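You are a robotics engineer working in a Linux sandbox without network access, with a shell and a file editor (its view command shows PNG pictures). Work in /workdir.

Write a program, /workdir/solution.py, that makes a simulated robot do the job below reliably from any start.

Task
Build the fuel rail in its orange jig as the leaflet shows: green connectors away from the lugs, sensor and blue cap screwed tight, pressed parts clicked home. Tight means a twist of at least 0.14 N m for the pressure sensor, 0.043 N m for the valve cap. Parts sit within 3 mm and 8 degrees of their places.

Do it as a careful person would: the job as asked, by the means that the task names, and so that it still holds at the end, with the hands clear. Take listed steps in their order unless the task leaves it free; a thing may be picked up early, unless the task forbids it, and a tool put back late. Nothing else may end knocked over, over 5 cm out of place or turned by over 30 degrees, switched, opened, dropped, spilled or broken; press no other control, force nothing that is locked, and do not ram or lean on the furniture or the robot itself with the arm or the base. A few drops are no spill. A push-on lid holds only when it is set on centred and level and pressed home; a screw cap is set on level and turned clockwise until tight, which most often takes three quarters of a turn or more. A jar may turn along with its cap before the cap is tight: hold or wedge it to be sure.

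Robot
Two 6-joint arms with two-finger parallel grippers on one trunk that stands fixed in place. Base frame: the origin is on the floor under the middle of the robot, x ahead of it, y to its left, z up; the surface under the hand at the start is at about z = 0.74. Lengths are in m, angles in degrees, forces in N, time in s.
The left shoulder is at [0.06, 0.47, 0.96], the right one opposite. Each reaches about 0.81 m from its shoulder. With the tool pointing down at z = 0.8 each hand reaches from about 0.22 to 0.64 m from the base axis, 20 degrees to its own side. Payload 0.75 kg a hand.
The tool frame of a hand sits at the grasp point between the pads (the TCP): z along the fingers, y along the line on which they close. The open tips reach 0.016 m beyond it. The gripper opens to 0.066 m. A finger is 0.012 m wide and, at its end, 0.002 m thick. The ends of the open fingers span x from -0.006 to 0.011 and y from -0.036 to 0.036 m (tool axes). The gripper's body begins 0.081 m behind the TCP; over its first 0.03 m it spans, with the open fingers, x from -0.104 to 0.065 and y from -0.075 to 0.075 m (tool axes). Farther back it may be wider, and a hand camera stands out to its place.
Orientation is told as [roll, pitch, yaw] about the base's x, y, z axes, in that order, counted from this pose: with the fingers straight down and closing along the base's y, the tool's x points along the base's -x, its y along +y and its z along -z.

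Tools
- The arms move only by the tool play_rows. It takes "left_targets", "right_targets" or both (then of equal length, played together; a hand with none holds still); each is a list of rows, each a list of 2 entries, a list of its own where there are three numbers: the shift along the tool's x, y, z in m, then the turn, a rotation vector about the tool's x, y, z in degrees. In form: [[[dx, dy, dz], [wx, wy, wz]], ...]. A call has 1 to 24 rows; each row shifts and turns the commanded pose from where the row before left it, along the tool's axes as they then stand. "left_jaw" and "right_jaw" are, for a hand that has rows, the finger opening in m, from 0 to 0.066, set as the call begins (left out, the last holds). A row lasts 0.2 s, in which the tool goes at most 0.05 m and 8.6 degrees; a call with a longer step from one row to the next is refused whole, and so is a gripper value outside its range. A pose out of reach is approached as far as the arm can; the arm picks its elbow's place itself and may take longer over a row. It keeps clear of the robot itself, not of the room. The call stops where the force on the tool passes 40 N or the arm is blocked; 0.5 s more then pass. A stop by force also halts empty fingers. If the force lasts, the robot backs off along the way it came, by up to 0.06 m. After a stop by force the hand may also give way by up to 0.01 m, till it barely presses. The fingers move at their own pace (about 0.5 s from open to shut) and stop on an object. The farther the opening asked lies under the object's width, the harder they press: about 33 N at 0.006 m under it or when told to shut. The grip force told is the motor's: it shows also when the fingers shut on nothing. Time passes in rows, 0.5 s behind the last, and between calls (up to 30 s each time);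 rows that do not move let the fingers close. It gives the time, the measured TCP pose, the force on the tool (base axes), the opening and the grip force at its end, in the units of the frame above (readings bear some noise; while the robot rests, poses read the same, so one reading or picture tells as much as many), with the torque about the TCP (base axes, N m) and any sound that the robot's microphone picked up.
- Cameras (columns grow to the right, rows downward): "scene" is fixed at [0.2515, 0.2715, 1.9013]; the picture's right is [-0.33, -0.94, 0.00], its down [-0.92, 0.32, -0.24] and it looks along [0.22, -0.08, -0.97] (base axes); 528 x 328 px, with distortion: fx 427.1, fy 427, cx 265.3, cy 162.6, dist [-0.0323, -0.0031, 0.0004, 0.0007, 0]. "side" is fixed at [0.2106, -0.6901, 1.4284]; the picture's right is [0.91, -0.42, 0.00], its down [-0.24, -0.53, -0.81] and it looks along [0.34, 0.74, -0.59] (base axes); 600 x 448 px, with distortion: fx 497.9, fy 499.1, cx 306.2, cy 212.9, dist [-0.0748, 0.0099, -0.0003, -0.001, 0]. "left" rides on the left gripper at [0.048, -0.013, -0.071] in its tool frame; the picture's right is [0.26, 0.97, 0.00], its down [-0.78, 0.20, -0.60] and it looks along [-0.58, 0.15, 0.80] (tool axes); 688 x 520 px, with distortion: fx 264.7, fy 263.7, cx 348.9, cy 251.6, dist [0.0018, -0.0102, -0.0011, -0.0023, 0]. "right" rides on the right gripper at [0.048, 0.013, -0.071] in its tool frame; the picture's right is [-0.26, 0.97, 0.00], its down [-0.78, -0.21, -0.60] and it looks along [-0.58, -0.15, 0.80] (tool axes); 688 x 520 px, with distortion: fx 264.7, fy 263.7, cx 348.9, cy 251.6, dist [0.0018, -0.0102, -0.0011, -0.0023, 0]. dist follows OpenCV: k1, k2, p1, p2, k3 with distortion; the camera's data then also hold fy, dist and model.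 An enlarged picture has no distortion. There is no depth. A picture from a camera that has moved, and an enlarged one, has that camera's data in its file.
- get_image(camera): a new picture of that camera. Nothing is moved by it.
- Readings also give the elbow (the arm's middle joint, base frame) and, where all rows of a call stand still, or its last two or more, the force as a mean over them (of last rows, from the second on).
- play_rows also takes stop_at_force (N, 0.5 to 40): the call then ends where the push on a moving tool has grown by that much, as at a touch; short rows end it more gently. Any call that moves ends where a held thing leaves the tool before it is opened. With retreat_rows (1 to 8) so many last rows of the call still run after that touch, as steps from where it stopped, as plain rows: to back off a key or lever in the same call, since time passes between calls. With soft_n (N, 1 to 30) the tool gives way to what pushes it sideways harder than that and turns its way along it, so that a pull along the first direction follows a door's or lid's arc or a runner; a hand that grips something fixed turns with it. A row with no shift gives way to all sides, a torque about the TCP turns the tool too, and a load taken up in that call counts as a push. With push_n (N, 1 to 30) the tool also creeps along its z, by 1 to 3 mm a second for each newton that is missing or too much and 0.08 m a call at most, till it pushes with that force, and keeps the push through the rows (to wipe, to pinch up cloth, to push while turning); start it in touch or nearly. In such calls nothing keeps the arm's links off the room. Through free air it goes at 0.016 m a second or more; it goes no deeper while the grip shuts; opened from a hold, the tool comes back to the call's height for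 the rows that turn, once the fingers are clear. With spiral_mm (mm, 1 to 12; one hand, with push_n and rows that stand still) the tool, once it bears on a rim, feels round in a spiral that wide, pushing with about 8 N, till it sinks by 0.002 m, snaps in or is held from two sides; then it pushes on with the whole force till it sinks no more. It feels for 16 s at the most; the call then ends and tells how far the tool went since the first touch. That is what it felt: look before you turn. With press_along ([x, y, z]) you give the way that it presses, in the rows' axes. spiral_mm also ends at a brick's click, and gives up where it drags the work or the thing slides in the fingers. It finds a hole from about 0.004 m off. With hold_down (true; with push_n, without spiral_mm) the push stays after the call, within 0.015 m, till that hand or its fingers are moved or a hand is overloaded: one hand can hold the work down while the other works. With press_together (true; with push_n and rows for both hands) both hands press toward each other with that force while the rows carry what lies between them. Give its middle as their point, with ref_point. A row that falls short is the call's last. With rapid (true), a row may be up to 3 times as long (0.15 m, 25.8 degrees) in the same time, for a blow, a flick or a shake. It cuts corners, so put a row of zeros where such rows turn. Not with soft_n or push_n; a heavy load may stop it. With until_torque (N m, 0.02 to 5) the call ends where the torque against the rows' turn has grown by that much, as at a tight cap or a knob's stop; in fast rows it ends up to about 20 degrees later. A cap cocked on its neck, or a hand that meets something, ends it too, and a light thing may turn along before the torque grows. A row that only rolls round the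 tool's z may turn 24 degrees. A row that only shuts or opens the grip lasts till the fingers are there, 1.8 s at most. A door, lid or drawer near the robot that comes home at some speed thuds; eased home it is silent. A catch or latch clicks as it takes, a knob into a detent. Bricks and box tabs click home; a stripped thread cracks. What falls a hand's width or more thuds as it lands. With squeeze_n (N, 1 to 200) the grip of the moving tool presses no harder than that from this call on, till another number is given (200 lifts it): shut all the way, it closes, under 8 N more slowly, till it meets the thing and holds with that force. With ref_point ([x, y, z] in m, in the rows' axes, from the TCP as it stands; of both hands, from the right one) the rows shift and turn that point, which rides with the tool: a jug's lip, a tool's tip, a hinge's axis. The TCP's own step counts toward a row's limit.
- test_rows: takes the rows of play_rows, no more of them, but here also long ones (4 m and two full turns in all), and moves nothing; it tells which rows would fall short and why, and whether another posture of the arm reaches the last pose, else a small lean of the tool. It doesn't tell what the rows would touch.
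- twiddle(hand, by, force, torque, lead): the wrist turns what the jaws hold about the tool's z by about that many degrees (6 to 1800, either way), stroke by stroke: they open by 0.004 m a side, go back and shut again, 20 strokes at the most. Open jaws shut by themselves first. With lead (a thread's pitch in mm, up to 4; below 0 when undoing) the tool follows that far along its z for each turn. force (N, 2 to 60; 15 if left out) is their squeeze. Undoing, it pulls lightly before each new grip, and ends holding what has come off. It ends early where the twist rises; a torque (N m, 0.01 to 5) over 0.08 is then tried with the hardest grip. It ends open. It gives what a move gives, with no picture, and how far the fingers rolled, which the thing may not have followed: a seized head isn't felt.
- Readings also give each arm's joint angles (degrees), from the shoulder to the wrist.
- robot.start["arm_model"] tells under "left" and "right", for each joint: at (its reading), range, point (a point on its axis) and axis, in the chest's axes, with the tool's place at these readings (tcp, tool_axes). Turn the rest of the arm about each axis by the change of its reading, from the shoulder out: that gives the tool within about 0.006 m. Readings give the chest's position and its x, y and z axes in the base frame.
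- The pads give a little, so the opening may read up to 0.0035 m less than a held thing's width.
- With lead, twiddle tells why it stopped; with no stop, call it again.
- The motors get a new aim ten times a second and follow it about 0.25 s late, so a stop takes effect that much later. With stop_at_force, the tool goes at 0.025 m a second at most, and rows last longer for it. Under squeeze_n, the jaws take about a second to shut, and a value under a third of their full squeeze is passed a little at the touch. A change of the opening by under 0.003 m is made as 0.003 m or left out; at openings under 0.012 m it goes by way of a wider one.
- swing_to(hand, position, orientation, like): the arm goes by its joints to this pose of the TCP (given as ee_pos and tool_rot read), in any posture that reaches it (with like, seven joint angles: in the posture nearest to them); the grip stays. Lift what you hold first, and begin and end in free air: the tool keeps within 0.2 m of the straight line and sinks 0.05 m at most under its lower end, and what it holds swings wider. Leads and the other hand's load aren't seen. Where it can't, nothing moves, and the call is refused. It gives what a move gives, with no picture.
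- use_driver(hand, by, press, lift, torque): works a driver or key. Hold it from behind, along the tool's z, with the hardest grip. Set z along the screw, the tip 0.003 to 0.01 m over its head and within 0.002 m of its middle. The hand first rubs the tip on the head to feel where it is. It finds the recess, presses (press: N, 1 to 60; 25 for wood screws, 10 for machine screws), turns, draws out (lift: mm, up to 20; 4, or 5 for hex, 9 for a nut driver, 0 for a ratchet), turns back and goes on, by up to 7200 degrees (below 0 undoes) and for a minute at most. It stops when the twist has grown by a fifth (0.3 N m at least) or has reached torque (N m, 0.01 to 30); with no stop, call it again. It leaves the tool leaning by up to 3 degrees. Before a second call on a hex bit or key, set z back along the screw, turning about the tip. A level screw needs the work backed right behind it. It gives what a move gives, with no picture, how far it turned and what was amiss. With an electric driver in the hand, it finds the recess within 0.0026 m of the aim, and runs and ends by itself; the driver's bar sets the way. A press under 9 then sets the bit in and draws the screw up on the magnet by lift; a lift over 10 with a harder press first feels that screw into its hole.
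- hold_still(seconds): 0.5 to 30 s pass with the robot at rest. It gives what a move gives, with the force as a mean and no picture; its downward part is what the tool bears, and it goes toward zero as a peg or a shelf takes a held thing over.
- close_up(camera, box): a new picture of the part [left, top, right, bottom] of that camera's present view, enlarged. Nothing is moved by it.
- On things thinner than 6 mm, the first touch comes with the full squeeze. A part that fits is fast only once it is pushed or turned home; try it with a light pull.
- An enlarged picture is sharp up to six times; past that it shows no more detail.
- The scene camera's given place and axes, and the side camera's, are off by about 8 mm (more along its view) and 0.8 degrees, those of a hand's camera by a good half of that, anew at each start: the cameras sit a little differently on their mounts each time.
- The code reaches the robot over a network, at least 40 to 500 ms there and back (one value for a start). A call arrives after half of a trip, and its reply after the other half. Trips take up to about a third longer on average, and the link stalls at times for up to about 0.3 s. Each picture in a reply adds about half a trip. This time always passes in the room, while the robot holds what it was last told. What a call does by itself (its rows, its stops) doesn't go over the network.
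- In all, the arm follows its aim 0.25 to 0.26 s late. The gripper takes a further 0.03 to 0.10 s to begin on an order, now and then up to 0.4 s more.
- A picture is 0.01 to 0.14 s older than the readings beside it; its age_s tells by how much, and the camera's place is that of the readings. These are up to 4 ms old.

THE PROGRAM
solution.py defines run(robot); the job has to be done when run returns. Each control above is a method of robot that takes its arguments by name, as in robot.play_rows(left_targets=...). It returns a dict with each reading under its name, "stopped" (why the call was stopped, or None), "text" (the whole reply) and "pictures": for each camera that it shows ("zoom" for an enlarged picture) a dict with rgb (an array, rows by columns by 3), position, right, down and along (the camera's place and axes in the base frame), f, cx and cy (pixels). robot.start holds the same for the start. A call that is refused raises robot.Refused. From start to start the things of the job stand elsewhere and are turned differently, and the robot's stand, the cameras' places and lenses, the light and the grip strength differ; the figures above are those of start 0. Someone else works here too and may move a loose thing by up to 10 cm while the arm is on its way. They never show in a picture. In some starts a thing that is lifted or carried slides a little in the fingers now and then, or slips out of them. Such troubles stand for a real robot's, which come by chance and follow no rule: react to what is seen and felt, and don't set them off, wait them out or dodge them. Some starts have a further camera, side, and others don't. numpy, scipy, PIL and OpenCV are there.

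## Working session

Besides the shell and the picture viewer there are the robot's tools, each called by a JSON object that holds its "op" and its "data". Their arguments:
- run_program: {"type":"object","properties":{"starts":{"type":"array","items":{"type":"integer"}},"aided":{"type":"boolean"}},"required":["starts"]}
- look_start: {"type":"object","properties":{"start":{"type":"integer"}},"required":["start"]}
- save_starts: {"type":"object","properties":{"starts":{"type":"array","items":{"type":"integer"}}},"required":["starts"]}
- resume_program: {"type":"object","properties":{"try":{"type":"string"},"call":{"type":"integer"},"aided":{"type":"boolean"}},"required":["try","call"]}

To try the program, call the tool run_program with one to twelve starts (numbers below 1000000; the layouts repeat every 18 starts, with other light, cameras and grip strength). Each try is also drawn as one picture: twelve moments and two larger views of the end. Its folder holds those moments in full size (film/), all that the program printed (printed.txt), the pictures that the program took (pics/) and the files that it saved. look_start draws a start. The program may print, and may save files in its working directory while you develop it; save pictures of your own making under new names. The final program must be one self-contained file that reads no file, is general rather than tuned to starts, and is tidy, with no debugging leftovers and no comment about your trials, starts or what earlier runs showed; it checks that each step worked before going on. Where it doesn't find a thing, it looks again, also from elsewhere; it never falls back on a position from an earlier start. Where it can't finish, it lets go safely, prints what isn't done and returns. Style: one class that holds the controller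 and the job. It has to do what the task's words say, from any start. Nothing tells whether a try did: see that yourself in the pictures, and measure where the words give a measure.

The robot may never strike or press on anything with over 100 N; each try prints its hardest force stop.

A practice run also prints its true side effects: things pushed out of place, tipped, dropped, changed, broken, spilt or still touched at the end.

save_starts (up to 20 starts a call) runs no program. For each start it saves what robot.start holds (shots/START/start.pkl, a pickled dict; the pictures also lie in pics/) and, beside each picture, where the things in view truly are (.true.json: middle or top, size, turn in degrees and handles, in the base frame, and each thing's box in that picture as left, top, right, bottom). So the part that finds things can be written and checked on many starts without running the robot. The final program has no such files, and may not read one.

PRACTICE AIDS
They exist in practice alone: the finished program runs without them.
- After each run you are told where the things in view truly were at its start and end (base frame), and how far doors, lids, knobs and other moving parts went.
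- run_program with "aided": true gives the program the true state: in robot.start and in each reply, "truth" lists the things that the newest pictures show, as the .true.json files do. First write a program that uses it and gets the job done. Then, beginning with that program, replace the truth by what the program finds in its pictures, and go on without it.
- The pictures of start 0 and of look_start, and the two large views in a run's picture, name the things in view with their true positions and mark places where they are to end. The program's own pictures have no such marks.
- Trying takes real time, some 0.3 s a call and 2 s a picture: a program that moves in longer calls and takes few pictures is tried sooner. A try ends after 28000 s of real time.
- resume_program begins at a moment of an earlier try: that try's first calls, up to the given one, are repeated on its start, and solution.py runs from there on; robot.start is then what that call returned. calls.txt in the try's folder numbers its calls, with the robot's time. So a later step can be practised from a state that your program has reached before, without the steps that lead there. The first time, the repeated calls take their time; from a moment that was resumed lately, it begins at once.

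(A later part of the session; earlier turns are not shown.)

```bash
cd /workdir; cat src/a_base.py src/b_shapes.py
```

```text
"""Builds the fuel rail in its jig.

The hand cameras do all the seeing: drawings of the parts are fitted to the edges in their pictures.
The jig serves as the gauge that both arms are calibrated against, and as the frame of the work:
x runs along the rail to the inlet, y towards the lugs, z up from the table.
Lengths are in mm, angles in radians unless named as degrees; a pose is a 4 x 4 matrix.
"""
from contextlib import contextmanager, suppress
from functools import cache
from itertools import product
from types import SimpleNamespace as Record

import cv2
import numpy as np
from scipy.spatial import ConvexHull
from scipy.spatial.transform import Rotation

DEG = np.pi / 180


# ---------------------------------------------------------------- poses

def unit(v):
    return v / np.maximum(np.linalg.norm(v, axis=-1, keepdims=True), 1e-12)


def shift(x=0.0, y=0.0, z=0.0):
    """A pure translation, or a stack of them."""
    offset = np.stack(np.broadcast_arrays(x, y, z), -1)
    pose = np.broadcast_to(np.eye(4), offset.shape[:-1] + (4, 4)).copy()
    pose[..., :3, 3] = offset
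    return pose


def turn(axis, angle):
    """A rotation about axis 'x', 'y' or 'z', or a stack of them."""
    i, j = {'x': (1, 2), 'y': (2, 0), 'z': (0, 1)}[axis]
    pose = np.broadcast_to(np.eye(4), np.shape(angle) + (4, 4)).copy()
    pose[..., i, i] = pose[..., j, j] = np.cos(angle)
    pose[..., j, i] = np.sin(angle)
    pose[..., i, j] = -pose[..., j, i]
    return pose


def frame(rotation, position):
    pose = np.eye(4)
    pose[:3, :3], pose[:3, 3] = rotation, position
    return pose


def inverse(pose):
    return np.linalg.inv(pose)


def nudge(step):
    """The pose that a shift and a rotation vector (six numbers) stand for."""
    return frame(Rotation.from_rotvec(step[3:]).as_matrix(), step[:3])


def difference(a, b):
    """The shift and rotation vector that lead from pose a to pose b, in the axes of a."""
    step = inverse(a) @ b
    return np.r_[step[:3, 3], Rotation.from_matrix(step[:3, :3]).as_rotvec()]


def carried(pose, points):
    return np.asarray(points) @ pose[:3, :3].T + pose[:3, 3]


def adjoint(pose):
    """Takes a small motion given in the frame `pose` to the frame that `pose` is given in."""
    rotation = pose[:3, :3]
    return np.block([[rotation, np.cross(pose[:3, 3], rotation.T).T], [np.zeros((3, 3)), rotation]])


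def scatter(lengths, degrees):
    """The covariance of a pose with these standard deviations along and about its axes."""
    return np.diag(np.r_[np.broadcast_to(lengths, 3), np.broadcast_to(degrees, 3) * DEG] ** 2)


def slant(pose):
    """The angle between the z axis of a pose and the vertical."""
    return np.arccos(np.clip(pose[..., 2, 2], -1, 1))


SPINS = turn('z', np.arange(24) * 15 * DEG)


# ---------------------------------------------------------------- the arm

SIDES = {'left': -1.0, 'right': 1.0}
TABLE_HEIGHT = 740.0
UPPER_ARM, FOREARM, HAND = np.array([60.0, 0.0, 300.0]), 300.0, 199.7
CRANK = np.arctan2(UPPER_ARM[0], UPPER_ARM[2])
LEAST_BEND = 26 * DEG
JOINT_LIMITS = np.array([[-150, -60, 33, -150, 12, -168], [150, 67, 150, 150, 122, 168]]) * DEG
JOINT_STIFFNESS = np.array([150, 260, 380, 58, 130, 10]) * 1000.0
SHOULDER_LIFTS = 8.9
FINGERS_DOWN = np.diag([-1.0, 1.0, -1.0])


def links(side, q):
    """The frames of the six joints and of the tool, seen from the shoulder."""
    waist = turn('z', side * q[0])
    shoulder = waist @ turn('y', q[1])
    elbow = shoulder @ shift(*UPPER_ARM) @ turn('y', q[2])
    forearm = elbow @ shift(z=FOREARM) @ turn('z', side * q[3])
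    wrist = forearm @ turn('y', q[4])
    flange = wrist @ turn('z', side * q[5])
    return np.array([waist, shoulder, elbow, forearm, wrist, flange, flange @ shift(z=HAND)])


def joint_axes(side, frames):
    return frames[np.arange(6), :3, [2, 1, 1, 2, 1, 2]] * np.array([side, 1, 1, side, 1, side])[:, None]


def jacobian(side, frames, point):
    """How a point that rides with the tool moves and turns with each joint."""
    axes = joint_axes(side, frames)
    return np.vstack([np.cross(axes, point - frames[:6, :3, 3]).T, axes.T])


def weight_torques(side, q):
    """The torque, in N m, that the arm's own weight puts on each joint."""
    frames = links(side, q)
    axes, torques = joint_axes(side, frames), np.zeros(6)
    for link, mass, centre in ((1, 0.8, (42, 0, 210)), (2, 0.7, (0, 0, 150)), (5, 0.6, (-15, 0, 80))):
        levers = carried(frames[link], centre) - frames[:link + 1, :3, 3]
        torques[:link + 1] += (axes[:link + 1] * np.cross(levers, [0, 0, -0.00981 * mass])).sum(1)
    return torques


def shoulder_load(q, weight):
    """The torque, in N m, on the shoulder from the arm's own weight and from one in the hand."""
    _, shoulder, elbow, forearm, wrist, _ = np.moveaxis(q, -1, 0)
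    dip = shoulder + elbow
    hand = np.cos(wrist) * np.sin(dip) + np.sin(wrist) * np.cos(forearm) * np.cos(dip)
    return ((5.58 + 0.306 * weight) * np.sin(shoulder + CRANK) + (2.8 + 0.3 * weight) * np.sin(dip) +
            (0.47 + 0.21 * weight) * hand)


def joints_for(side, poses):
    """Joint angles for tool poses seen from the shoulder, and whether the arm is long enough."""
    wrist = poses[..., :3, 3] - HAND * poses[..., :3, 2]
    radius, upper = np.hypot(wrist[..., 0], wrist[..., 1]), np.linalg.norm(UPPER_ARM)
    cosine = (radius ** 2 + wrist[..., 2] ** 2 - upper ** 2 - FOREARM ** 2) / (2 * upper * FOREARM)
    bend = np.arccos(np.clip(cosine, -1, np.cos(LEAST_BEND)))
    rise = np.arctan2(radius, wrist[..., 2]) - np.arctan2(FOREARM * np.sin(bend), upper + FOREARM * np.cos(bend))
    heading = np.arctan2(wrist[..., 1], wrist[..., 0])
    rest = turn('y', -rise - bend) @ turn('z', -heading) @ poses
    q = [side * heading, rise - CRANK, bend + CRANK, side * np.arctan2(rest[..., 1, 2], rest[..., 0, 2]),
         slant(rest), side * np.arctan2(rest[..., 2, 1], -rest[..., 2, 0])]
    return np.stack(q, -1), cosine <= np.cos(LEAST_BEND)


def strain(q):
    """How near to its limits an arm is; with the elbow stretched, friction also reads as a large force."""
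    _, _, elbow, forearm, wrist, roll = np.moveaxis(q / DEG, -1, 0)
    return (np.maximum(56 - elbow, 0) / 12) ** 2 + (forearm / 100) ** 2 + (roll / 160) ** 6 + \
        (np.maximum(abs(wrist - 68) - 38, 0) / 17) ** 2


# ---------------------------------------------------------------- drawings

METAL, PALE, BLACK, ORANGE, RED, AMBER, YELLOW, BRASS, GREEN, BLUE = range(10)
BACKDROP = -1


def solid(corners, paint, step=3.0, foot=False):
    """A convex piece. Each crease sample holds: point, tangent, and for both faces normal, way in and paint."""
    corners = np.array(corners, float)
    hull = ConvexHull(corners)
    normals, middles = hull.equations[:, :3], corners[hull.simplices].mean(1)
    creases = []
    for a, neighbours in enumerate(hull.neighbors):
        for k, b in enumerate(neighbours):
            start, end = corners[np.delete(hull.simplices[a], k)]
            on_floor = max(start[2], end[2]) < corners[:, 2].min() + 1e-6
            if b < a or normals[a] @ normals[b] > 0.999 or (on_floor and not foot):
                continue
            count, tangent = round(np.linalg.norm(end - start) / step), unit(end - start)
            ways = [unit(way - tangent * (way @ tangent)) for way in middles[[a, b]] - start]
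            creases += [np.r_[start + (i + 0.5) / count * (end - start), tangent, normals[a], normals[b],
                              ways[0], ways[1], paint, paint] for i in range(count)]
    planes = np.unique(hull.equations.round(6), axis=0)
    return Record(creases=creases, bands=[], cones=[], planes=[planes], hulls=[corners])


def turned(profile, x=0.0, y=0.0, step=2.0, opaque=True):
    """A round piece from its profile of (radius, height[, paint from here on]), drawn up the outside."""
    knots = np.array([knot[:2] for knot in profile], float)
    paints = []
    for knot in profile:
        paints.append(knot[2] if len(knot) > 2 else paints[-1])
    ways = unit(np.diff(knots, axis=0))
    creases, bands, cones, hulls = [], [], [], []
    for k in range(1, len(knots) - 1):
        (radius, z), before, after = knots[k], ways[k - 1], ways[k]
        count = max(10, int(2 * np.pi * radius / step))
        for angle in (np.arange(count) + 0.37 * k) * 2 * np.pi / count:
            c, s = np.cos(angle), np.sin(angle)
            flat = np.array([(before[1], -before[0]), (after[1], -after[0]), -before, after])
            creases.append(np.r_[x + radius * c, y + radius * s, z, -s, c, 0,
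                                 (flat[:, [0, 0, 1]] * [c, s, 1]).ravel(), paints[k - 1], paints[k]])
    around = np.arange(12) * np.pi / 6
    for low, high, way, paint in zip(knots, knots[1:], ways, paints):
        count = int(np.linalg.norm(high - low) / step * 1.5 + 0.3) if way[1] > 0.3 else 0
        bands += [np.r_[x, y, low + (i + 0.5) / count * (high - low), way, paint] for i in range(count)]
        cones.append(np.r_[x, y, low, high - low])
        if way[1] > 0.3:
            hulls.append(np.vstack([np.c_[x + r * np.cos(around), y + r * np.sin(around), np.full(12, z)]
                                    for r, z in (low, high)]))
    return Record(creases=creases, bands=bands, cones=cones * opaque, planes=[], hulls=hulls * opaque)


def bulk(corners):
    """A piece that is only in the way; its edges aren't looked for."""
    return Record(creases=[], bands=[], cones=[], planes=[], hulls=[np.array(corners, float)])


def block(x0, x1, y0, y1, z0, z1, chamfer=0.0):
    corners = []
    for x, dx in ((x0, chamfer), (x1, -chamfer)):
        for y, dy in ((y0, chamfer), (y1, -chamfer)):
            corners += [(u, v, z) for u, v in ((x + dx, y), (x, y + dy)) for z in (z0, z1 - chamfer)]
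            corners.append((x + dx, y + dy, z1))
    return np.unique(corners, axis=0)


def plate(x, y, half_x, half_y, radius, z0, z1):
    return [(x + sx * (half_x - radius + radius * np.cos(a)), y + sy * (half_y - radius + radius * np.sin(a)), z)
            for sx in (1, -1) for sy in (1, -1) for a in np.arange(4) * np.pi / 6 for z in (z0, z1)]


def hexagon(x, y, flats, z0, z1, phase=0.0):
    return [(x + flats / 3 ** 0.5 * np.cos(a), y + flats / 3 ** 0.5 * np.sin(a), z)
            for a in np.arange(6) * np.pi / 3 + phase for z in (z0, z1)]


def drawing(*pieces):
    """Pieces joined to one drawing."""
    def stack(name, width):
        return np.array([row for piece in pieces for row in getattr(piece, name)]).reshape(-1, width)

    planes = [group for piece in pieces for group in piece.planes]
    hulls = [hull for piece in pieces for hull in piece.hulls]
    corners = np.vstack(hulls)
    middle = (corners.min(0) + corners.max(0)) / 2
    return Record(creases=stack('creases', 20), bands=stack('bands', 7), cones=stack('cones', 6),
                  planes=np.vstack(planes + [np.zeros((0, 4))]), firsts=np.cumsum([0] + list(map(len, planes)))[:-1],
                  hulls=hulls, corners=corners, skin=np.vstack([corners, stack('creases', 20)[::4, :3]]), middle=middle,
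                  radius=np.linalg.norm(corners - middle, axis=1).max())


def distance_from(hulls, points):
    """About how far points lie outside a set of convex hulls."""
    return np.min([(points @ planes[:, :3].T + planes[:, 3]).max(-1)
                   for planes in (np.unique(ConvexHull(hull).equations.round(4), axis=0) for hull in hulls)], axis=0)


def hidden(shape, points, eye):
    """Which points the drawing hides from the eye."""
    sight, covered = eye - points, np.zeros(len(points), bool)
    if len(shape.planes):
        slope = sight @ shape.planes[:, :3].T
        entering = slope < -1e-9
        crossing = -(points @ shape.planes[:, :3].T + shape.planes[:, 3]) / np.where(abs(slope) < 1e-9, 1e-9, slope)
        enter = np.maximum.reduceat(np.where(entering, crossing, 0), shape.firsts, 1)
        leave = np.minimum.reduceat(np.where(entering, 1, crossing), shape.firsts, 1)
        covered |= (np.maximum(enter, 0) < np.minimum(leave, 1)).any(1)
    if len(shape.cones):
        x, y, r, z, dr, dz = shape.cones.T
        climb = np.where(abs(sight[:, 2:]) < 1e-4, 1e-4, sight[:, 2:])
        t0, dt = (z - points[:, 2:]) / climb, dz / climb
        ax, ay = points[:, :1] + t0 * sight[:, :1] - x, points[:, 1:2] + t0 * sight[:, 1:2] - y
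        bx, by = dt * sight[:, :1], dt * sight[:, 1:2]
        a, b = bx * bx + by * by - dr * dr + 1e-12, ax * bx + ay * by - r * dr
        square = b * b - a * (ax * ax + ay * ay - r * r)
        for sign in (1, -1):
            s = (sign * np.sqrt(np.maximum(square, 0)) - b) / a
            covered |= ((square > 0) & (s >= 0) & (s <= 1) & (t0 + s * dt > 0) & (t0 + s * dt < 1)).any(1)
    return covered


def outline(shape, eye):
    """The edges facing the eye, as rows of point, tangent, way across, outward way, paint before and after."""
    c = shape.creases
    sight = unit(eye - c[:, :3])
    first, second = (c[:, 6:9] * sight).sum(1) > 0.02, (c[:, 9:12] * sight).sum(1) > 0.02
    across = c[:, 15:18] * second[:, None] - c[:, 12:15] * first[:, None]
    across[second & ~first] *= -1
    rows = [np.c_[c[:, :6], across, unit(c[:, 6:9] + c[:, 9:12]), np.where(first, c[:, 18], c[:, 19]),
                  np.where(first & second, c[:, 19], BACKDROP)][first | second]]
    x, y, r, z, dr, dz, paint = shape.bands.T
    grazing = (r - dr / dz * (z - eye[2])) / np.maximum(np.hypot(eye[0] - x, eye[1] - y), 1e-6)
    for sign in (1, -1):
        angle = np.arctan2(eye[1] - y, eye[0] - x) + sign * np.arccos(np.clip(grazing, -1, 1))
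        cos, sin = np.cos(angle), np.sin(angle)
        normal = np.c_[dz * cos, dz * sin, -dr]
        rows.append(np.c_[x + r * cos, y + r * sin, z, dr * cos, dr * sin, dz, normal, normal,
                          paint, np.full(len(x), BACKDROP)][abs(grazing) < 0.97])
    return np.vstack(rows)


# ---------------------------------------------------------------- the things of the job

RAIL_SEAT = shift(z=26.0)
HOLDER_X, HOLDER_Y, HOLDER_TOP = 290.0, 65.0, 20.0
HOLDER_HOLES = [(side * HOLDER_X, HOLDER_Y + (k - 1.5) * 58, radius)
                for side, radii in ((-1, [7.1] * 4), (1, [6.6, 6.2, 5.5, 5.5])) for k, radius in enumerate(radii)]
CUPS = (-139.5, -46.5, 46.5, 139.5)
ORANGE_BLOCKS = [(-18, 18, -22, 22)] + [box for s in (1, -1) for box in (
    (93 * s - 14, 93 * s + 14, -12, 41), (165 * s - 18, 165 * s + 18, -22, 22))]


def fixture_drawing():
    """The jig and the two strips of holes beside it."""
    pieces = [solid(plate(0, 9, 215, 49, 6, 0, 8), PALE, 8)]
    pieces += [solid(block(*box, 8, 26, 2.7), ORANGE, 5, foot=True) for box in ORANGE_BLOCKS]
    for s in (1, -1):
        cheek = ((12.5, 26), (22, 26), (22, 39), (15.5, 39), (12.5, 34.2))
        pieces += [solid([(165 * s + x, side * y, z) for x in (-12, 12) for y, z in cheek], ORANGE, 4)
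                   for side in (1, -1)]
        stop = ((190.5, 8), (200, 8), (200, 39), (193.5, 39), (190.5, 34.2))
        pieces.append(solid([(s * x, y, z) for y in (-14, 14) for x, z in stop], ORANGE, 4, foot=True))
        pieces.append(solid(plate(s * HOLDER_X, HOLDER_Y, 26, 122, 7, 0, 6), PALE, 9))
        pieces.append(solid(plate(s * HOLDER_X, HOLDER_Y, 15, 102.6, 1.5, 6, HOLDER_TOP), PALE, 9))
        pieces += [bulk(hexagon(206.5 * s, 9 + y, 10, 8, 13)) for y in (-40, 40)]
        pieces += [bulk(hexagon(s * HOLDER_X + x, HOLDER_Y + y, 10, 6, 11)) for x in (-17, 17) for y in (-112, 112)]
    pieces += [turned([(r + 1, HOLDER_TOP, PALE), (r, HOLDER_TOP), (r - 0.1, HOLDER_TOP - 1)], x, y, opaque=False)
               for x, y, r in HOLDER_HOLES]
    return drawing(*pieces)


def rail_drawing():
    def boss(x, radius, top, mouth, bore):
        return turned([(radius + 1, 18, METAL), (radius, 18), (radius, top - 0.6), (radius - 0.6, top),
                       (mouth, top), (bore, top - mouth + bore), (bore, 18)], x, step=2.5)

    pieces = [solid(block(-190, 190, -12, 12, 0, 18, 2.8), METAL, 5)]
    pieces += [boss(x, 10.1, 32, 8.5, 6.9) for x in CUPS] + [boss(0, 11, 28, 7.4, 6.1), boss(93, 9.4, 28, 7.2, 5.8)]
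    for x in (-93, 93):
        pieces.append(solid(plate(x, 22, 12, 17, 3, 0, 10), METAL))
        pieces.append(turned([(6.2, 10, METAL), (5.2, 10), (5.1, 9)], x, 25, opaque=False))
    pieces.append(turned([(4, 18, METAL), (4, 41.2), (5.2, 42.4), (4, 43.6), (4, 56.5), (3, 58), (0, 58)], 179))
    pieces.append(solid(hexagon(-93, 0, 13, 18, 27, 30 * DEG), BRASS, foot=True))
    pieces.append(turned([(3.9, 27, BRASS), (3.9, 35.2), (3.1, 36), (0, 36)], -93))
    return drawing(*pieces)


def injector_drawing():
    """O-ring end at the origin, connector towards -y."""
    half = block(-8, 8, -6.05, 6.05, 0, 11.05, 1.85)
    connector = carried(shift(z=34.3) @ turn('x', 114.3 * DEG) @ shift(z=16.5), np.vstack([half, -half]))
    body = [(0, 0, METAL), (5.2, 0), (6.6, 1.8), (6.6, 3.6, BLUE), (6.6, 5.6, METAL), (6.6, 11, BLACK), (8.35, 11),
            (8.35, 45), (7.8, 45, METAL), (7.8, 55), (4.7, 55), (4.7, 77.1), (3.5, 78.3), (0, 78.3)]
    return drawing(turned(body), solid(connector, GREEN, 2, foot=True))


def sensor_drawing():
    top = [(8.5, 20.2, BRASS), (8.5, 21.6), (10.85, 21.6), (10.85, 25.7), (9.05, 27.5), (8.3, 27.5, BLACK), (8.3, 44),
           (7.3, 45), (0, 45)]
    return drawing(turned([(0, 0, BRASS), (4.55, 0), (5.55, 1.9), (5.55, 9.8)]), turned(top),
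                   solid(hexagon(0, 0, 24, 10.7, 19.3) + hexagon(0, 0, 22.2, 9.8, 20.2), BRASS, 2, foot=True))


def cap_drawing(radius, height, bore, paint):
    return drawing(turned([(bore, 3, paint), (bore, 0.4), (radius, 0.4), (radius, height - 1), (radius - 1, height),
                           (0, height)], step=1.5))


FIXTURE = fixture_drawing()
DRAWINGS = {
    'rail': rail_drawing(),
    'injector': injector_drawing(),
    'sensor': sensor_drawing(),
    'ring': drawing(turned([(5.2, 1.5, AMBER), (5.2, 0.5), (10.5, 0.5), (10.5, 9.5), (10, 10), (6.2, 10), (5.2, 9),
                            (5.2, 1.5)], step=1.5)),
    'nozzle cap': cap_drawing(7.4, 18, 5.2, YELLOW),
    'inlet cap': cap_drawing(7.45, 18, 5.0, RED),
    'valve cap': cap_drawing(7.15, 16, 4.6, BLUE),
    'bush': drawing(turned([(0, 0, BLACK), (3.9, 0), (4.9, 1.2), (4.9, 8), (8.9, 8), (8.9, 21.4), (8.2, 22.1),
                            (0, 22.1)], step=1.5)),
    'damper': drawing(turned([(0, 0, METAL), (4.9, 0), (5.5, 1), (5.5, 14), (16, 14), (16, 27), (12, 32), (0, 32)])),
}

# What gives a part away: a paint, where on the part it is, its least area, and the (tilt, spin) degrees it rests in.
ANY_WAY = ((0, 0), (90, 0), (180, 0))
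MARKS = {
    'rail': (BRASS, (-93, 0, 27), 30, ((0, 0),)),
    'injector': (GREEN, (0, -17, 26), 60, ((80, 0), (94, 0), (80, 180), (94, 180))),
    'sensor': (BRASS, (0, 0, 15), 120, ((88, 0), (100, 0), (88, 30), (100, 30), (0, 0), (180, 0))),
    'ring': (AMBER, (0, 0, 6), 90, ((0, 0), (90, 0))),
    'nozzle cap': (YELLOW, (0, 0, 9), 80, ANY_WAY),
    'inlet cap': (RED, (0, 0, 9), 80, ANY_WAY),
    'valve cap': (BLUE, (0, 0, 8), 70, ANY_WAY),
    'bush': (BLACK, (0, 0, 13), 110, ANY_WAY),
    'damper': (METAL, (0, 0, 19), 150, ANY_WAY),
}

# Sections of a finger in the tool frame: z, x from, x to, inner face beyond half the opening, thickness.
FINGER = np.array([(15.8, -1.5, 8.5, 0.1, 1.6), (-24.6, -15.7, 16.4, 3.9, 15.6), (-45, -27, 28, 5, 23),
                   (-66, -31, 31, 5, 23)])
TIP, PAD_X = FINGER[0, 0], 3.5
HAND_BLOCKS = [(-42, 42, -75, 75, -125, -72), (-104, -30, -26, 26, -135, -81), (30, 66, -28, 28, -95, -62),
               (-36, 36, -36, 36, -235, -120)]


def finger_corners(side, opening, sections=FINGER):
    return np.array([(x, side * (opening / 2 + inner + depth), z) for z, x0, x1, inner, thickness in sections
                     for x in (x0, x1) for depth in (0, thickness)])


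def fingertip_drawing(opening):
    """The front part of both fingers, with the window in their inner faces."""
    pieces = []
    for side in (1, -1):
        pieces.append(solid(finger_corners(side, opening, FINGER[:2]), BLACK, 1.0))
        apex = np.array([3.0, side * (opening / 2 + 2.1), -5.7])
        window = []
        for x in (6.8, -6.1):
            way = np.array([x, side * (opening / 2 + 3.85), -24.6]) - apex
            window += [np.r_[apex + t * way, unit(way), 0, -side, 0, 0, -side, 0, -1, 0, 0, 1, 0, 0, BLACK, BLACK]
                       for t in np.linspace(0.05, 0.95, 18)]
        pieces.append(Record(creases=window, bands=[], cones=[], planes=[], hulls=[]))
    return drawing(*pieces)


def skin(x0, x1, y0, y1, z0, z1, step):
    """Points on the faces of a box."""
    grid = np.stack(np.meshgrid(*[np.linspace(a, b, int(np.ceil((b - a) / step)) + 1)
                                  for a, b in ((x0, x1), (y0, y1), (z0, z1))]), -1).reshape(-1, 3)
    return grid[((grid == (x0, y0, z0)) | (grid == (x1, y1, z1))).any(1)]


def finger_skin():
    """Points on the finger at +y of a shut hand."""
    layers = []
    for z in np.r_[np.arange(TIP, -10, -2.5), np.arange(-12, -67, -6)]:
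        x0, x1, inner, thickness = [np.interp(-z, -FINGER[:, 0], column) for column in FINGER.T[1:]]
        layers.append(skin(x0, x1, inner, inner + thickness, z, z, 4 if z > -10 else 8))
    return np.vstack(layers)


FINGER_SKIN = finger_skin()
HAND_SKIN = np.vstack([skin(*box, 16) for box in HAND_BLOCKS])


def fingers(opening):
    return np.vstack([(FINGER_SKIN + [0, opening / 2, 0]) * [1, side, 1] for side in (1, -1)])


def hand_hulls(opening):
    return [block(*box) for box in HAND_BLOCKS] + [finger_corners(side, opening, FINGER[k:k + 2])
                                                   for side in (1, -1) for k in range(len(FINGER) - 1)]


# Where a part may be gripped: the height on its axis, its width there, the end that is held, and the drawback.
TOP, FOOT = 0, 1
HOLDS = {
    'rail': ((26, 22, TOP, 0),),
    'injector': ((50.5, 15.6, TOP, 0), (12.5, 16.7, FOOT, 0), (61, 9.4, TOP, 3)),
    'sensor': ((35, 16.6, TOP, 0), (15, 27.7, FOOT, 0), (2, 11.1, FOOT, 0.5)),
    'ring': ((6.3, 21, TOP, 0),),
    'nozzle cap': ((10, 14.8, TOP, 0), (16, 14.8, TOP, 1), (2, 14.8, FOOT, 1)),
    'inlet cap': ((10, 14.9, TOP, 0), (16, 14.9, TOP, 1), (2, 14.9, FOOT, 1)),
    'valve cap': ((9, 14.3, TOP, 0), (14.5, 14.3, TOP, 1), (1.5, 14.3, FOOT, 1)),
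    'bush': ((16.5, 17.8, TOP, 0), (-0.3, 9.8, FOOT, 0), (5.5, 9.8, FOOT, 0)),
    'damper': ((21, 32, TOP, 0), (3, 11, FOOT, 0)),
}
# How deep in the hand the held spot lies, how much wider than the part the fingers come down, and the drawback.
BITES = ((11.3, 9, 0), (13.8, 5.5, 1))


@cache
def grasps_of(kind):
    """Every way to hold a part that keeps the fingers off the rest of it; the poses are the part's in the tool frame."""
    shape, rows = DRAWINGS[kind], []
    near = [hull for hull in shape.hulls if abs(hull[:, 0]).min() < 40 or np.ptp(hull[:, 0]) > 80]
    leans = np.arange(-50, 51, 5) if kind == 'rail' else np.arange(-170, 181, 10)
    for (height, width, end, drawback), (depth, gap, shallow) in product(HOLDS[kind], BITES):
        points = np.vstack([fingers(width + 2), fingers(width + gap)])
        points = points[points[:, 2] > -30]
        for lean in leans * DEG:
            poses = shift(PAD_X, 0, depth) @ turn('y', lean) @ turn('x', np.pi) @ SPINS @ shift(z=-height)
            tried = poses if kind in ('rail', 'injector') else poses[:1]
            free = distance_from(near, (points - tried[:, None, :3, 3]) @ tried[:, :3, :3]).min(1) > 0.2
            rows += [(pose, width, width + gap, end, lean, drawback + shallow, len(rows))
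                     for pose in poses[np.broadcast_to(free, len(poses))]]
    names = ('poses', 'widths', 'openings', 'ends', 'leans', 'drawbacks', 'families')
    return Record(**dict(zip(names, map(np.array, zip(*rows)))))
```

```bash
cd /workdir; cat src/g_handle.py
```

```text
    # ------------------------------------------------------------ choosing grasps

    def effort(self, arm, poses, openings, part):
        """How awkward and how tight tool poses are; infinite where the arm or the hand has no room."""
        lean, (q, usable) = np.pi - slant(poses), self.joints(arm, poses)
        usable &= lean < 52 * DEG
        stretched = (shoulder_load(q, part.weight) > SHOULDER_LIFTS) * (1 + np.maximum(8 - q[:, 2] / 8 / DEG, 0) ** 2)
        cost, openings = np.where(usable, 2 * lean + strain(q) + stretched, np.inf), np.broadcast_to(openings, len(q))
        for opening in np.unique(openings[usable]):
            rows = usable & (openings == opening)
            for margin, price in ((1, np.inf), (3, 1.5), (6, 0.4)):
                cost[rows] += np.where(self.headroom(poses[rows], fingers(opening), margin, part) < 0.8, price, 0)
            room = self.headroom(poses[rows], HAND_SKIN, 8, part)
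            cost[rows] += np.where(room < 6, np.inf, np.maximum(25 - room, 0) / 25)
        return cost

    def delivery_effort(self, arm, poses):
        """The effort of taking what the arm holds to these tool poses."""
        cost = self.effort(arm, poses, grasps_of(arm.held.kind).openings[arm.held.grasp], arm.held)
        if self.overloaded(arm, arm.q):
            cost[self.joints(arm, poses)[0][:, 1] < arm.q[1] + 0.5 * DEG] = np.inf
        return cost

    @staticmethod
    def askew(kind, leans):
        """The drawback of fitting a part whose axis leans against the hand's."""
        return 0.0 if kind == 'rail' else np.where(abs(leans) < 41 * DEG, (leans / (12 * DEG)) ** 2, np.inf)

    @staticmethod
    def over_a_stroke(kind, costs):
        """From the efforts at each spin, the worst in the quarter turn that a screwed part has to make from there."""
        return np.max([np.roll(costs, k, -1) for k in range(7)], axis=0) if kind in PITCHES else costs

    def fitting_efforts(self, part, seat):
        """For each arm and grasp, the effort of fitting the part with it."""
        grasps = grasps_of(part.kind)
        drawbacks = np.where(grasps.ends == TOP, grasps.drawbacks + self.askew(part.kind, grasps.leans), np.inf)
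        costs, rows = np.array([drawbacks, drawbacks]), np.isfinite(drawbacks)
        for arm, cost in zip(self.arms, costs):
            cost[rows] += self.effort(arm, seat @ inverse(grasps.poses[rows]), grasps.openings[rows], part)
            if part.kind not in KEYED:
                spun = self.over_a_stroke(part.kind, cost.reshape(-1, len(SPINS)))
                cost[:] = np.repeat(spun.min(1), len(SPINS))
        return costs

    def picking_efforts(self, part, pose, fitting):
        """For each arm and grasp, the effort of picking the part up at a pose and of all that has to follow."""
        grasps, costs = grasps_of(part.kind), []
        poses, stands = pose @ inverse(grasps.poses), (part.kind not in LYING) & (abs(grasps.leans) < 41 * DEG)
        for arm, own, other in zip(self.arms, fitting, fitting[::-1]):
            too_far = shoulder_load(self.joints(arm, poses)[0], part.weight) > SHOULDER_LIFTS
            handing = np.where((grasps.ends == FOOT) & (abs(grasps.leans) > 55 * DEG), HANDING + other.min(), np.inf)
            setting = SETTING + np.where(stands | (part.kind == 'rail'), 0, HANDING) + fitting.min()
            costs.append(self.effort(arm, poses, grasps.openings, part) + grasps.drawbacks +
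                         np.where(too_far, setting + SETTING, np.min([own, handing, setting], axis=0)))
        return np.array(costs)

    def plan_meeting(self, giver, fitting):
        """The other arm's best grasp on what the giver holds, its effort, and where the giver should hold it out."""
        part, taker, best = giver.held, self.other(giver), Record(cost=np.inf)
        grasps, costs = grasps_of(part.kind), fitting[self.arms.index(taker)].copy()
        takes, rows = part.in_hand @ inverse(grasps.poses), np.argsort(costs)[:150]
        for opening in np.unique(grasps.openings[rows]):
            same = rows[grasps.openings[rows] == opening]
            points = np.vstack([fingers(opening), fingers(opening - 9), HAND_SKIN[::2]])
            points = points @ np.swapaxes(takes[same, :3, :3], 1, 2) + takes[same, None, :3, 3]
            gaps = distance_from(hand_hulls(giver.opening + 3), points).min(1)
            costs[same] += np.where(gaps > 1.5, 4 / np.maximum(gaps, 1.5), np.inf)
        lean, heading, yaw = self.rng.uniform((0, -np.pi, -np.pi), (80 * DEG, np.pi, np.pi), (4000, 3)).T
        spots = carried(self.base, self.rng.uniform((290, -90, 80), (460, 90, 190), (4000, 3)) + (0, 0, TABLE_HEIGHT))
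        poses = shift(*spots.T) @ turn('z', heading) @ turn('x', lean) @ turn('z', yaw) @ frame(FINGERS_DOWN, 0)
        for grasp in rows[np.argsort(costs[rows])[:8]]:
            cost, hands = costs[grasp] + spots[:, 2] / 150, ((giver, poses), (taker, poses @ takes[grasp]))
            for arm, options in hands:
                q, usable = self.joints(arm, options)
                cost = cost + np.where(usable, strain(q) + 0.3 * (np.pi - slant(options)) ** 4, np.inf)
            for k in np.argsort(cost)[:20]:
                if cost[k] < best.cost and all(self.headroom(options[k], self.riders(arm), 30) > 25
                                               for arm, options in hands):
                    best = Record(cost=cost[k], grasp=grasp, pose=poses[k], fitting=costs[grasp])
        return best

    def rests_for(self, part):
        """The turns in which a held part is best set down: steady, with the fingers side by side over the table."""
        tilts = (0,) if part.kind in ('rail', 'ring') else (0, 90, 180)
        spins = {'rail': 360, 'injector': 180, 'sensor': 60}.get(part.kind, 15)
        rests = np.array([turn('y', tilt * DEG) @ turn('z', spin * DEG) for tilt in tilts
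                          for spin in range(0, 360, spins)])
        rests[:, 2, 3] = 0.3 - (part.drawing.corners @ rests[:, 2, :3].T).min(0)
        hands = rests @ inverse(part.in_hand)
        awry = abs(hands[:, 2, 1]) + 9 * (np.pi - slant(hands) > 52 * DEG) + (part.kind in LYING) * abs(rests[:, 2, 2])
        return rests[awry < awry.min() + 0.1]

    def plan_setting(self, arm, fitting):
        """A free place on the table for what the arm holds, from which it is best taken further."""
        part, rests, count = arm.held, self.rests_for(arm.held), 20000
        spots = np.c_[self.rng.uniform(240, 700, count), self.rng.normal(0, 260, count), np.zeros(count)]
        poses = shift(*(carried(self.base, spots) * (1, 1, 0)).T) @ turn('z', self.rng.uniform(0, 2 * np.pi, count)) @ \
            rests[self.rng.integers(len(rests), size=count)]
        q, usable = self.joints(arm, poses @ inverse(part.in_hand))
        usable &= (strain(q) < 4) & (q[:, 1] > (arm.q[1] if self.overloaded(arm, arm.q) else -np.pi))
        poses, swings = poses[usable][:2500], abs(q - arm.q).max(1)[usable][:2500]
        points = part.drawing.skin[::3] @ np.swapaxes(poses[:, :3, :3], 1, 2) + poses[:, None, :3, 3]
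        free = ((self.heights(points, 22) == 0) & self.on_bench(points, 30)).all(1)
        poses = poses[free]
        costs = self.delivery_effort(arm, poses @ inverse(part.in_hand)) / 2 + swings[free]
        rows = [k for k in np.argsort(costs + self.rng.uniform(0, 1.2, len(costs)))[:40] if np.isfinite(costs[k])]
        with self.as_built(self.steps[:self.last_step(part)]):
            rows.sort(key=lambda k: costs[k] + self.picking_efforts(part, poses[k], fitting).min())
        return next((pose for pose in poses[rows]
                     if self.route(arm, shift(z=20) @ pose @ inverse(part.in_hand))[1] < 8), None)

    # ------------------------------------------------------------ handling

    def holds(self, arm):
        return arm.held is not None and arm.opening > grasps_of(arm.held.kind).widths[arm.held.grasp] - 6

    def standoff(self, arm, pose, part):
        """A pose back along the tool's axis, with room for the hand, from which the camera sees the work."""
        poses = pose @ shift(z=-np.arange(50, 130, 10))
        return poses[np.argmax(self.headroom(poses, self.riders(arm), 5, part) > 6)]

    def close_on(self, arm, part, grasp, pose):
        """Comes in along the tool's axis and shuts the fingers on a part; gives its pose in the hand, if it is there."""
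        grasps = grasps_of(part.kind)
        arm.jaw, planned = grasps.openings[grasp], grasps.poses[grasp]
        goal = pose @ inverse(planned)
        near = goal @ shift(z=-30)
        if self.drive(arm, self.straight(arm, self.pose(arm), near, 20) + self.straight(arm, near, goal, 6), True):
            spot = carried(inverse(planned), (PAD_X, 0, BITES[0][0]))
            miss = carried(inverse(self.pose(arm)) @ pose, spot) - carried(planned, spot)
            self.grip(arm, 0.0, squeeze_n=SQUEEZES.get(part.kind, 200))
            if -6 < arm.opening - grasps.widths[grasp] < 2.5:
                return shift(*miss * (1, 0, 1)) @ planned
        self.grip(arm, grasps.openings[grasp])
        self.move(arm, self.pose(arm) @ shift(z=-40), 12)
        return None

    def let_go(self, arm, back=40):
        """Opens the fingers and draws them back along their axis."""
        part, arm.held = arm.held, None
        self.grip(arm, max(grasps_of(part.kind).openings[part.grasp], arm.jaw))
        self.move(arm, self.pose(arm) @ shift(z=-back), 12)

    def take(self, part, fitting):
        """Grips a part with the grasp that suits what follows, after a close look at it; gives the arm that has it."""
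        grasps, arm = grasps_of(part.kind), None
        for _ in range(4):
            costs, poses = self.picking_efforts(part, part.pose, fitting), part.pose @ inverse(grasps.poses)
            if arm:
                swings = np.arccos(np.clip(((poses[:, :3, :3] * self.pose(arm)[:3, :3]).sum((1, 2)) - 1) / 2, -1, 1))
                costs += 0.7
                costs[self.arms.index(arm)] += np.minimum(swings, 0.7) - 0.7
            index, grasp = np.unravel_index(costs.argmin(), costs.shape)
            if np.isinf(costs.min()):
                return None
            if arm is self.arms[index] and swings[grasp] < 0.7:
                break
            arm = self.arms[index]
            arm.jaw = min(grasps.openings[grasp] + 20, OPEN)
            self.travel(arm, self.standoff(arm, poses[grasp], part))
            if not self.examine(arm, part):
                self.look_for(part)
                return None
        in_hand = self.close_on(arm, part, grasp, part.pose)
        if in_hand is None:
            return None
        arm.held, part.in_hand, part.grasp, part.pose = part, in_hand, grasp, None
        return arm

    def pick(self, part, fitting):
        arm = self.take(part, fitting)
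        if arm:
            self.move(arm, shift(z=30) @ self.pose(arm), 8)
        return arm

    def still_holds(self, arm):
        """Tells whether the part is still in the hand; one that has slipped out is looked for."""
        if arm.held and not self.holds(arm):
            part, arm.held = arm.held, None
            part.pose = self.pose(arm) @ part.in_hand
            self.grip(arm, grasps_of(part.kind).openings[part.grasp])
            self.move(arm, shift(z=50) @ self.pose(arm), 15)
            self.look_for(part)
        return arm.held is not None

    def put_down(self, arm, fitting):
        """Sets the held part on a free place of the table; tells whether there was one."""
        part, pose = arm.held, self.plan_setting(arm, fitting)
        if pose is not None and self.travel(arm, shift(z=20) @ pose @ inverse(part.in_hand)) and self.holds(arm):
            self.examine_held(arm, self.picture(arm, self.framing(part, self.pose(arm) @ part.in_hand, 8), 3))
            self.move(arm, pose @ inverse(part.in_hand), 4, True)
            part.pose = pose
            self.let_go(arm)
        return pose is not None

    def hand_over(self, giver, meeting):
        """The giver holds the part out by its foot, and the other hand takes it by its top."""
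        part, taker = giver.held, self.other(giver)
        grasps = grasps_of(part.kind)
        if not (self.travel(giver, meeting.pose) and self.holds(giver)):
            return
        pose = self.pose(giver) @ part.in_hand
        goal, taker.jaw = pose @ inverse(grasps.poses[meeting.grasp]), min(grasps.openings[meeting.grasp] + 20, OPEN)
        self.travel(taker, goal @ shift(z=-130), alone=False)
        self.move(taker, goal @ shift(z=-50), 30)
        view = self.picture(taker, self.framing(part, pose, 8), 3)
        fit = self.follow(view, part.drawing, pose, self.grip_doubt(part, 1.0),
                          [(fingertip_drawing(giver.opening), self.pose(giver))])
        in_hand = self.close_on(taker, part, meeting.grasp, fit.pose) if fit.merit > LIKELY else None
        if in_hand is None:
            self.move(taker, goal @ shift(z=-130), 30)
            return
        self.let_go(giver, 110)
        taker.held, part.in_hand, part.grasp = part, in_hand, meeting.grasp
```

```bash
cd /workdir; cat src/h_fit.py
```

```text
    # ------------------------------------------------------------ fitting

    def seat_poses(self, arm, step):
        """The tool poses at which the held part is in its seat, and the effort of each."""
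        part = arm.held
        poses = step.seat @ (SPINS[:1] if part.kind in KEYED else SPINS) @ inverse(part.in_hand)
        grasps, lean = grasps_of(part.kind), np.pi - slant(part.in_hand)
        drawback = grasps.drawbacks[part.grasp] + self.askew(part.kind, lean)
        costs = self.over_a_stroke(part.kind, self.delivery_effort(arm, poses))
        return poses, costs + (drawback if grasps.ends[part.grasp] == TOP else np.inf)

    @staticmethod
    def host_doubt(step):
        """How far the thing that takes a part may be from its drawn place."""
        shape, host = step.host
        to_middle = adjoint(shift(*-shape.middle) @ inverse(host) @ step.seat)
        return to_middle @ scatter((0.8, 0.8, 0.3), 2.0 if shape is DRAWINGS['injector'] else 0.3) @ to_middle.T

    def around(self, step):
        """All that may hide some of a step's host."""
        return [(shape, pose) for shape, pose in self.fixed + self.blockers()
                if not (shape is step.host[0] and np.allclose(pose, step.host[1], atol=3))]

    def take_aim(self, arm, step):
        """Holds the part just over its seat and looks at both; gives the seat's pose as this arm has to reckon it."""
        part, (poses, costs) = arm.held, self.seat_poses(arm, step)
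        seat = poses[np.argmin(costs + 0.1 * abs(self.joints(arm, poses)[0] - arm.q).max(1))] @ part.in_hand
        shape, host = step.host
        on_host, above = inverse(host) @ seat, shift(z=step.depth + 9)
        if not (self.travel(arm, above @ seat @ inverse(part.in_hand)) and self.holds(arm)):
            return None
        for _ in range(3):
            pose = self.pose(arm) @ part.in_hand
            view = self.picture(arm, np.vstack([self.framing(part, pose, 8), self.framing(part, seat, 14)]),
                                1.0 if part.kind == 'rail' else 2.5)
            if not self.examine_held(arm, view):
                return None
            pose = view.pose @ inverse(arm.camera) @ part.in_hand
            if part.kind != 'rail':
                fit = self.follow(view, shape, host, self.host_doubt(step), self.around(step) + [(part.drawing, pose)])
                seat = frame(seat[:3, :3], (fit.pose @ on_host)[:3, 3]) if fit.merit > LIKELY else seat
            miss = difference(above @ seat, pose)
            if np.linalg.norm(miss[:2]) < 3 and np.linalg.norm(miss[3:]) < 3 * DEG:
                break
            self.move(arm, above @ seat @ inverse(part.in_hand), 8)
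        return seat

    def height(self, arm, seat):
        return (self.pose(arm) @ arm.held.in_hand - seat)[2, 3]

    def bear(self, arm, seat, force):
        """Pushes the held part down the axis of its seat with about this force."""
        in_hand = arm.held.in_hand
        q, lower = self.joints(arm, shift(z=self.height(arm, seat) - np.array([0, 3])) @ seat @ inverse(in_hand))[0]
        way = np.sign(lower - arm.q) * (abs(lower - arm.q) > 0.05 * DEG)
        self.send(arm, [q - self.lag(arm, q, way) + self.yielding(arm, q, (0, 0, -force), in_hand[:3, 3])] * 3)

    def push(self, arm, step, seat, most):
        """Feeds the held part into its seat with a rising force, till it clicks; gives its height over the seat."""
        force, self.clicked = 3.0, False
        if self.height(arm, seat) > step.depth + 2:
            self.move(arm, shift(z=step.depth + 2) @ seat @ inverse(arm.held.in_hand), 3, True)
        height = self.height(arm, seat)
        while force <= (most if height < step.depth - RIM else 11) and height > -4 and self.holds(arm) and not self.clicked:
            self.bear(arm, seat, force)
            before, height = height, self.height(arm, seat)
            force += 0 if before - height > 1 else 2 if force < 9 else 3
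        self.anchor(arm)
        return height

    def spin_path(self, arm, pose, start, end):
        """The joint path that turns the held part, at this pose, about its axis from one angle to another."""
        angles = np.linspace(start, end, int(abs(end - start) / (7.6 * DEG)) + 2)[1:]
        return list(self.joints(arm, pose @ turn('z', angles) @ inverse(arm.held.in_hand))[0])

    def stroke(self, arm, pose, start, end, push=0.0):
        """Turns the hand clockwise about the part's axis; gives the torque, in N m, that the wrist reads at the end."""
        self.send(arm, self.aims(arm, self.spin_path(arm, pose, start, end), push)[0])
        return -arm.told[:3, 2] @ self.reading[arm.name + '_torque']

    def spin_range(self, arm, seat):
        """The angles between which the arm can turn the held part with ease, half a turn apart at most."""
        angles = np.arange(-12, 13) * 15 * DEG
        costs = self.delivery_effort(arm, seat @ turn('z', angles) @ inverse(arm.held.in_hand))
        _, low, high = min((costs[i:j + 1].max() - 0.3 * (j - i) + 0.02 * i, i, j)
                           for i in range(13) for j in range(max(12, i + 3), i + 13))
        return angles[high], angles[low]

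    def screw(self, arm, step, seat, height):
        """Screws the held part down stroke by stroke till the fingers slip on it; tells whether it is tight."""
        part, opening = arm.held, grasps_of(arm.held.kind).openings[arm.held.grasp]
        (high, low), pitch = self.spin_range(arm, seat), PITCHES[part.kind] / (2 * np.pi)
        pose, slips = shift(z=height) @ seat, 0
        self.stroke(arm, pose, 0, low, push=3)
        self.anchor(arm)
        self.grip(arm, opening)
        self.drive(arm, self.spin_path(arm, pose, low, low + 30 * DEG))
        idle = self.stroke(arm, pose, low + 30 * DEG, low)
        for _ in range(int((height / pitch + 3 * np.pi) / (high - low)) + 2):
            height = max(height - pitch * (high - low), 0.5)
            pose, arm.jaw = shift(z=height) @ seat, opening
            self.anchor(arm)
            self.drive(arm, [arm.q] * 3 + self.spin_path(arm, pose, low, high))
            self.grip(arm, 0.0)
            twist = self.stroke(arm, pose, high, low) - idle
            slips = slips + 1 if twist > SLIP_TWIST and self.holds(arm) else 0
            if slips == 2:
                return part.kind == 'valve cap' or self.tighten(arm, seat, min(high, low + 90 * DEG), low, idle)
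        return False

    def tighten(self, arm, seat, start, end, idle):
        """Takes the sensor by its hexagon and turns it in small steps till the twist is well over what is asked."""
        in_hand = arm.held.in_hand
        pose = shift(z=HEXAGON_HEIGHT - carried(inverse(in_hand), (PAD_X, 0, BITES[0][0]))[2]) @ seat
        self.anchor(arm)
        self.grip(arm, HEXAGON_OPENING)
        self.drive(arm, self.spin_path(arm, seat, end, start))
        self.move(arm, pose @ turn('z', start) @ inverse(in_hand), 4, True)
        self.grip(arm, 0.0)
        angles = np.arange(start, end, -4 * DEG)
        tight = any(self.stroke(arm, pose, a, b) - idle > SENSOR_TWIST for a, b in zip(angles, angles[1:]))
        self.grip(arm, HEXAGON_OPENING)
        return tight

    def inspect(self, arm, step):
        """Looks at the part that was left in a seat; gives its offset from the seat, measured against its host."""
        part, (shape, host) = step.part, step.host
        view = self.picture(arm, self.framing(part, part.pose, 14), 1.5 if part.kind == 'rail' else 3)
        base = self.follow(view, shape, host, self.host_doubt(step), self.around(step))
        error = base.pose @ inverse(host) if base.merit > LIKELY else np.eye(4)
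        spin = 1.0 if part.kind in KEYED else 15.0
        fit = self.follow(view, part.drawing, error @ part.pose, scatter((0.6, 0.6, 1.5), (1, 1, spin)),
                          self.fixed + self.blockers(part))
        if fit.merit < LIKELY:
            return None
        part.pose = inverse(error) @ fit.pose
        offset = difference(step.seat, part.pose)
        return np.r_[offset[:3], slant(part.pose), offset[5] * (part.kind in KEYED)]

    def fit(self, arm, step, seat):
        """Lays, presses or screws the held part into its seat, and checks it; one that won't go in is kept in hand."""
        part = arm.held
        height = self.push(arm, step, seat, 7 if part.kind in PITCHES else 9 if part.kind == 'rail' else 30)
        home = self.clicked
        if not self.holds(arm):
            return
        if not home and height > step.depth - RIM:
            self.move(arm, shift(z=10) @ self.pose(arm), 5)
            return
        if part.kind in PITCHES:
            home = self.screw(arm, step, seat, height)
            height = 0.0 if home else height
        step.part, part.pose = part, shift(*step.seat[:3, 3] - seat[:3, 3] + (0, 0, 0 if home else height)) @ seat
        self.anchor(arm)
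        self.let_go(arm, 50 if part.kind in ('rail', 'sensor') else 35)
        offset = self.inspect(arm, step)
        if offset is None and home:
            step.done = True
        elif offset is None:
            step.part = None
            self.look_for(part)
        elif np.linalg.norm(offset[:3]) < 2.2 and abs(offset[3:]).max() < (1.5 if part.kind == 'rail' else 6) * DEG:
            step.done = home or part.kind == 'rail'
        elif part.kind == 'rail' or np.linalg.norm(offset[:2]) > 3 or offset[3] > 6 * DEG:
            step.part = None
        if step.done and part.kind in KEYED:
            part.pose = step.seat

    # ------------------------------------------------------------ the job

    def loose(self, kind=None):
        return [part for part in self.parts if kind in (None, part.kind) and
                not any(step.part is part for step in self.steps)]

    def last_step(self, part):
        """The number of the last step that may need this part."""
        return max(k for k, step in enumerate(self.steps) if step.kind == part.kind)

    def room_at(self, part):
        """The least effort of gripping a part where it lies."""
        grasps = grasps_of(part.kind)
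        return min((self.effort(arm, part.pose @ inverse(grasps.poses), grasps.openings, part) + grasps.drawbacks).min()
                   for arm in self.arms)

    def set_down(self, arm):
        """Empties a hand onto the table."""
        for _ in range(3):
            if self.still_holds(arm):
                self.put_down(arm, self.fitting_efforts(arm.held, self.steps[self.last_step(arm.held)].seat))

    def set_aside(self, part):
        """Moves a part to a free place on the table."""
        for _ in range(3):
            arm = part.pose is not None and self.pick(part, self.fitting_efforts(part, self.steps[self.last_step(part)].seat))
            if arm:
                return self.set_down(arm)

    def make_way(self, step):
        """Moves the parts that lie in the way of a step, or that would be hard to get at after it."""
        for part in self.loose():
            if part.pose is None or part.kind == step.kind or np.linalg.norm((part.pose - step.seat)[:2, 3]) > 330:
                continue
            points = carried(part.pose, part.drawing.skin)
            cover, effort = self.heights(points, 5, part), self.room_at(part)
            with self.as_built([step]):
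                hindered = (self.heights(points, 5, part) > cover).any() or self.room_at(part) > effort + SETTING
            if hindered:
                self.set_aside(part)

    def free(self, part):
        """Moves the nearest neighbour away from a part that the fingers have no room at."""
        points = carried(part.pose, part.drawing.skin)
        gaps = [(distance_from([carried(other.pose, hull) for hull in other.drawing.hulls], points).min(), other)
                for other in self.loose() if other is not part and other.pose is not None and other.kind != 'rail']
        for gap, other in sorted(gaps, key=lambda pair: pair[0]):
            if gap < 40 and self.room_at(other) < np.inf:
                self.set_aside(other)
                return

    def fetch(self, step):
        """Gets a part for a step into a hand that can fit it; gives that arm."""
        searches = 0
        for _ in range(14):
            arm = next((arm for arm in self.arms if self.still_holds(arm)), None)
            known = [part for part in self.loose(step.kind) if part.pose is not None]
            fitting = self.fitting_efforts(self.loose(step.kind)[0], step.seat)
            if arm:
                own = self.seat_poses(arm, step)[1].min()
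                if own < fitting.min() + SETTING + 1:
                    return arm
                meeting = self.plan_meeting(arm, fitting) if grasps_of(step.kind).ends[arm.held.grasp] == FOOT else None
                if meeting and meeting.cost < np.inf and meeting.fitting < fitting.min() + SETTING + 2:
                    self.hand_over(arm, meeting)
                elif not self.put_down(arm, fitting) and own < np.inf:
                    return arm
            elif known:
                efforts = [self.picking_efforts(part, part.pose, fitting).min() for part in known]
                if min(efforts) < np.inf:
                    self.pick(known[np.argmin(efforts)], fitting)
                else:
                    self.free(known[0])
            elif searches < 3:
                searches += 1
                self.survey()
        return None

    def perform(self, step):
        """Carries out one step; a part that went in but not home is gripped again where it stands."""
        self.make_way(step)
        for _ in range(6):
            if step.part:
                part, seat = step.part, step.part.pose.copy()
                arm = self.take(part, self.fitting_efforts(part, step.seat))
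                step.part = part if part.pose is not None and np.allclose(part.pose[:2, 3], seat[:2, 3], atol=3) else None
                if arm:
                    seat = self.pose(arm) @ part.in_hand
                    self.fit(arm, step, shift(*seat[:2, 3], step.seat[2, 3]) @ turn('z', np.arctan2(seat[1, 0], seat[0, 0])))
            else:
                arm = self.fetch(step)
                if arm is None:
                    break
                seat = self.take_aim(arm, step)
                if seat is not None:
                    self.fit(arm, step, seat)
            if step.done:
                break
        return step.done

    def run(self):
        try:
            if self.get_ready():
                for _ in range(2):
                    if any(part.pose is None for part in self.parts):
                        self.survey()
                all(self.perform(step) for step in self.steps)
        except self.robot.Refused as refusal:
            print('The robot refused a move:', refusal)
        with suppress(self.robot.Refused):
            for arm in self.arms:
                self.set_down(arm)
            for arm in self.arms:
                self.park(arm)
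        missing = [step.kind for step in self.steps if not step.done]
        print('Not done: ' + ', '.join(missing) + '.' if missing else 'The fuel rail is built.')


def run(robot):
    FuelRailJob(robot).run()
```

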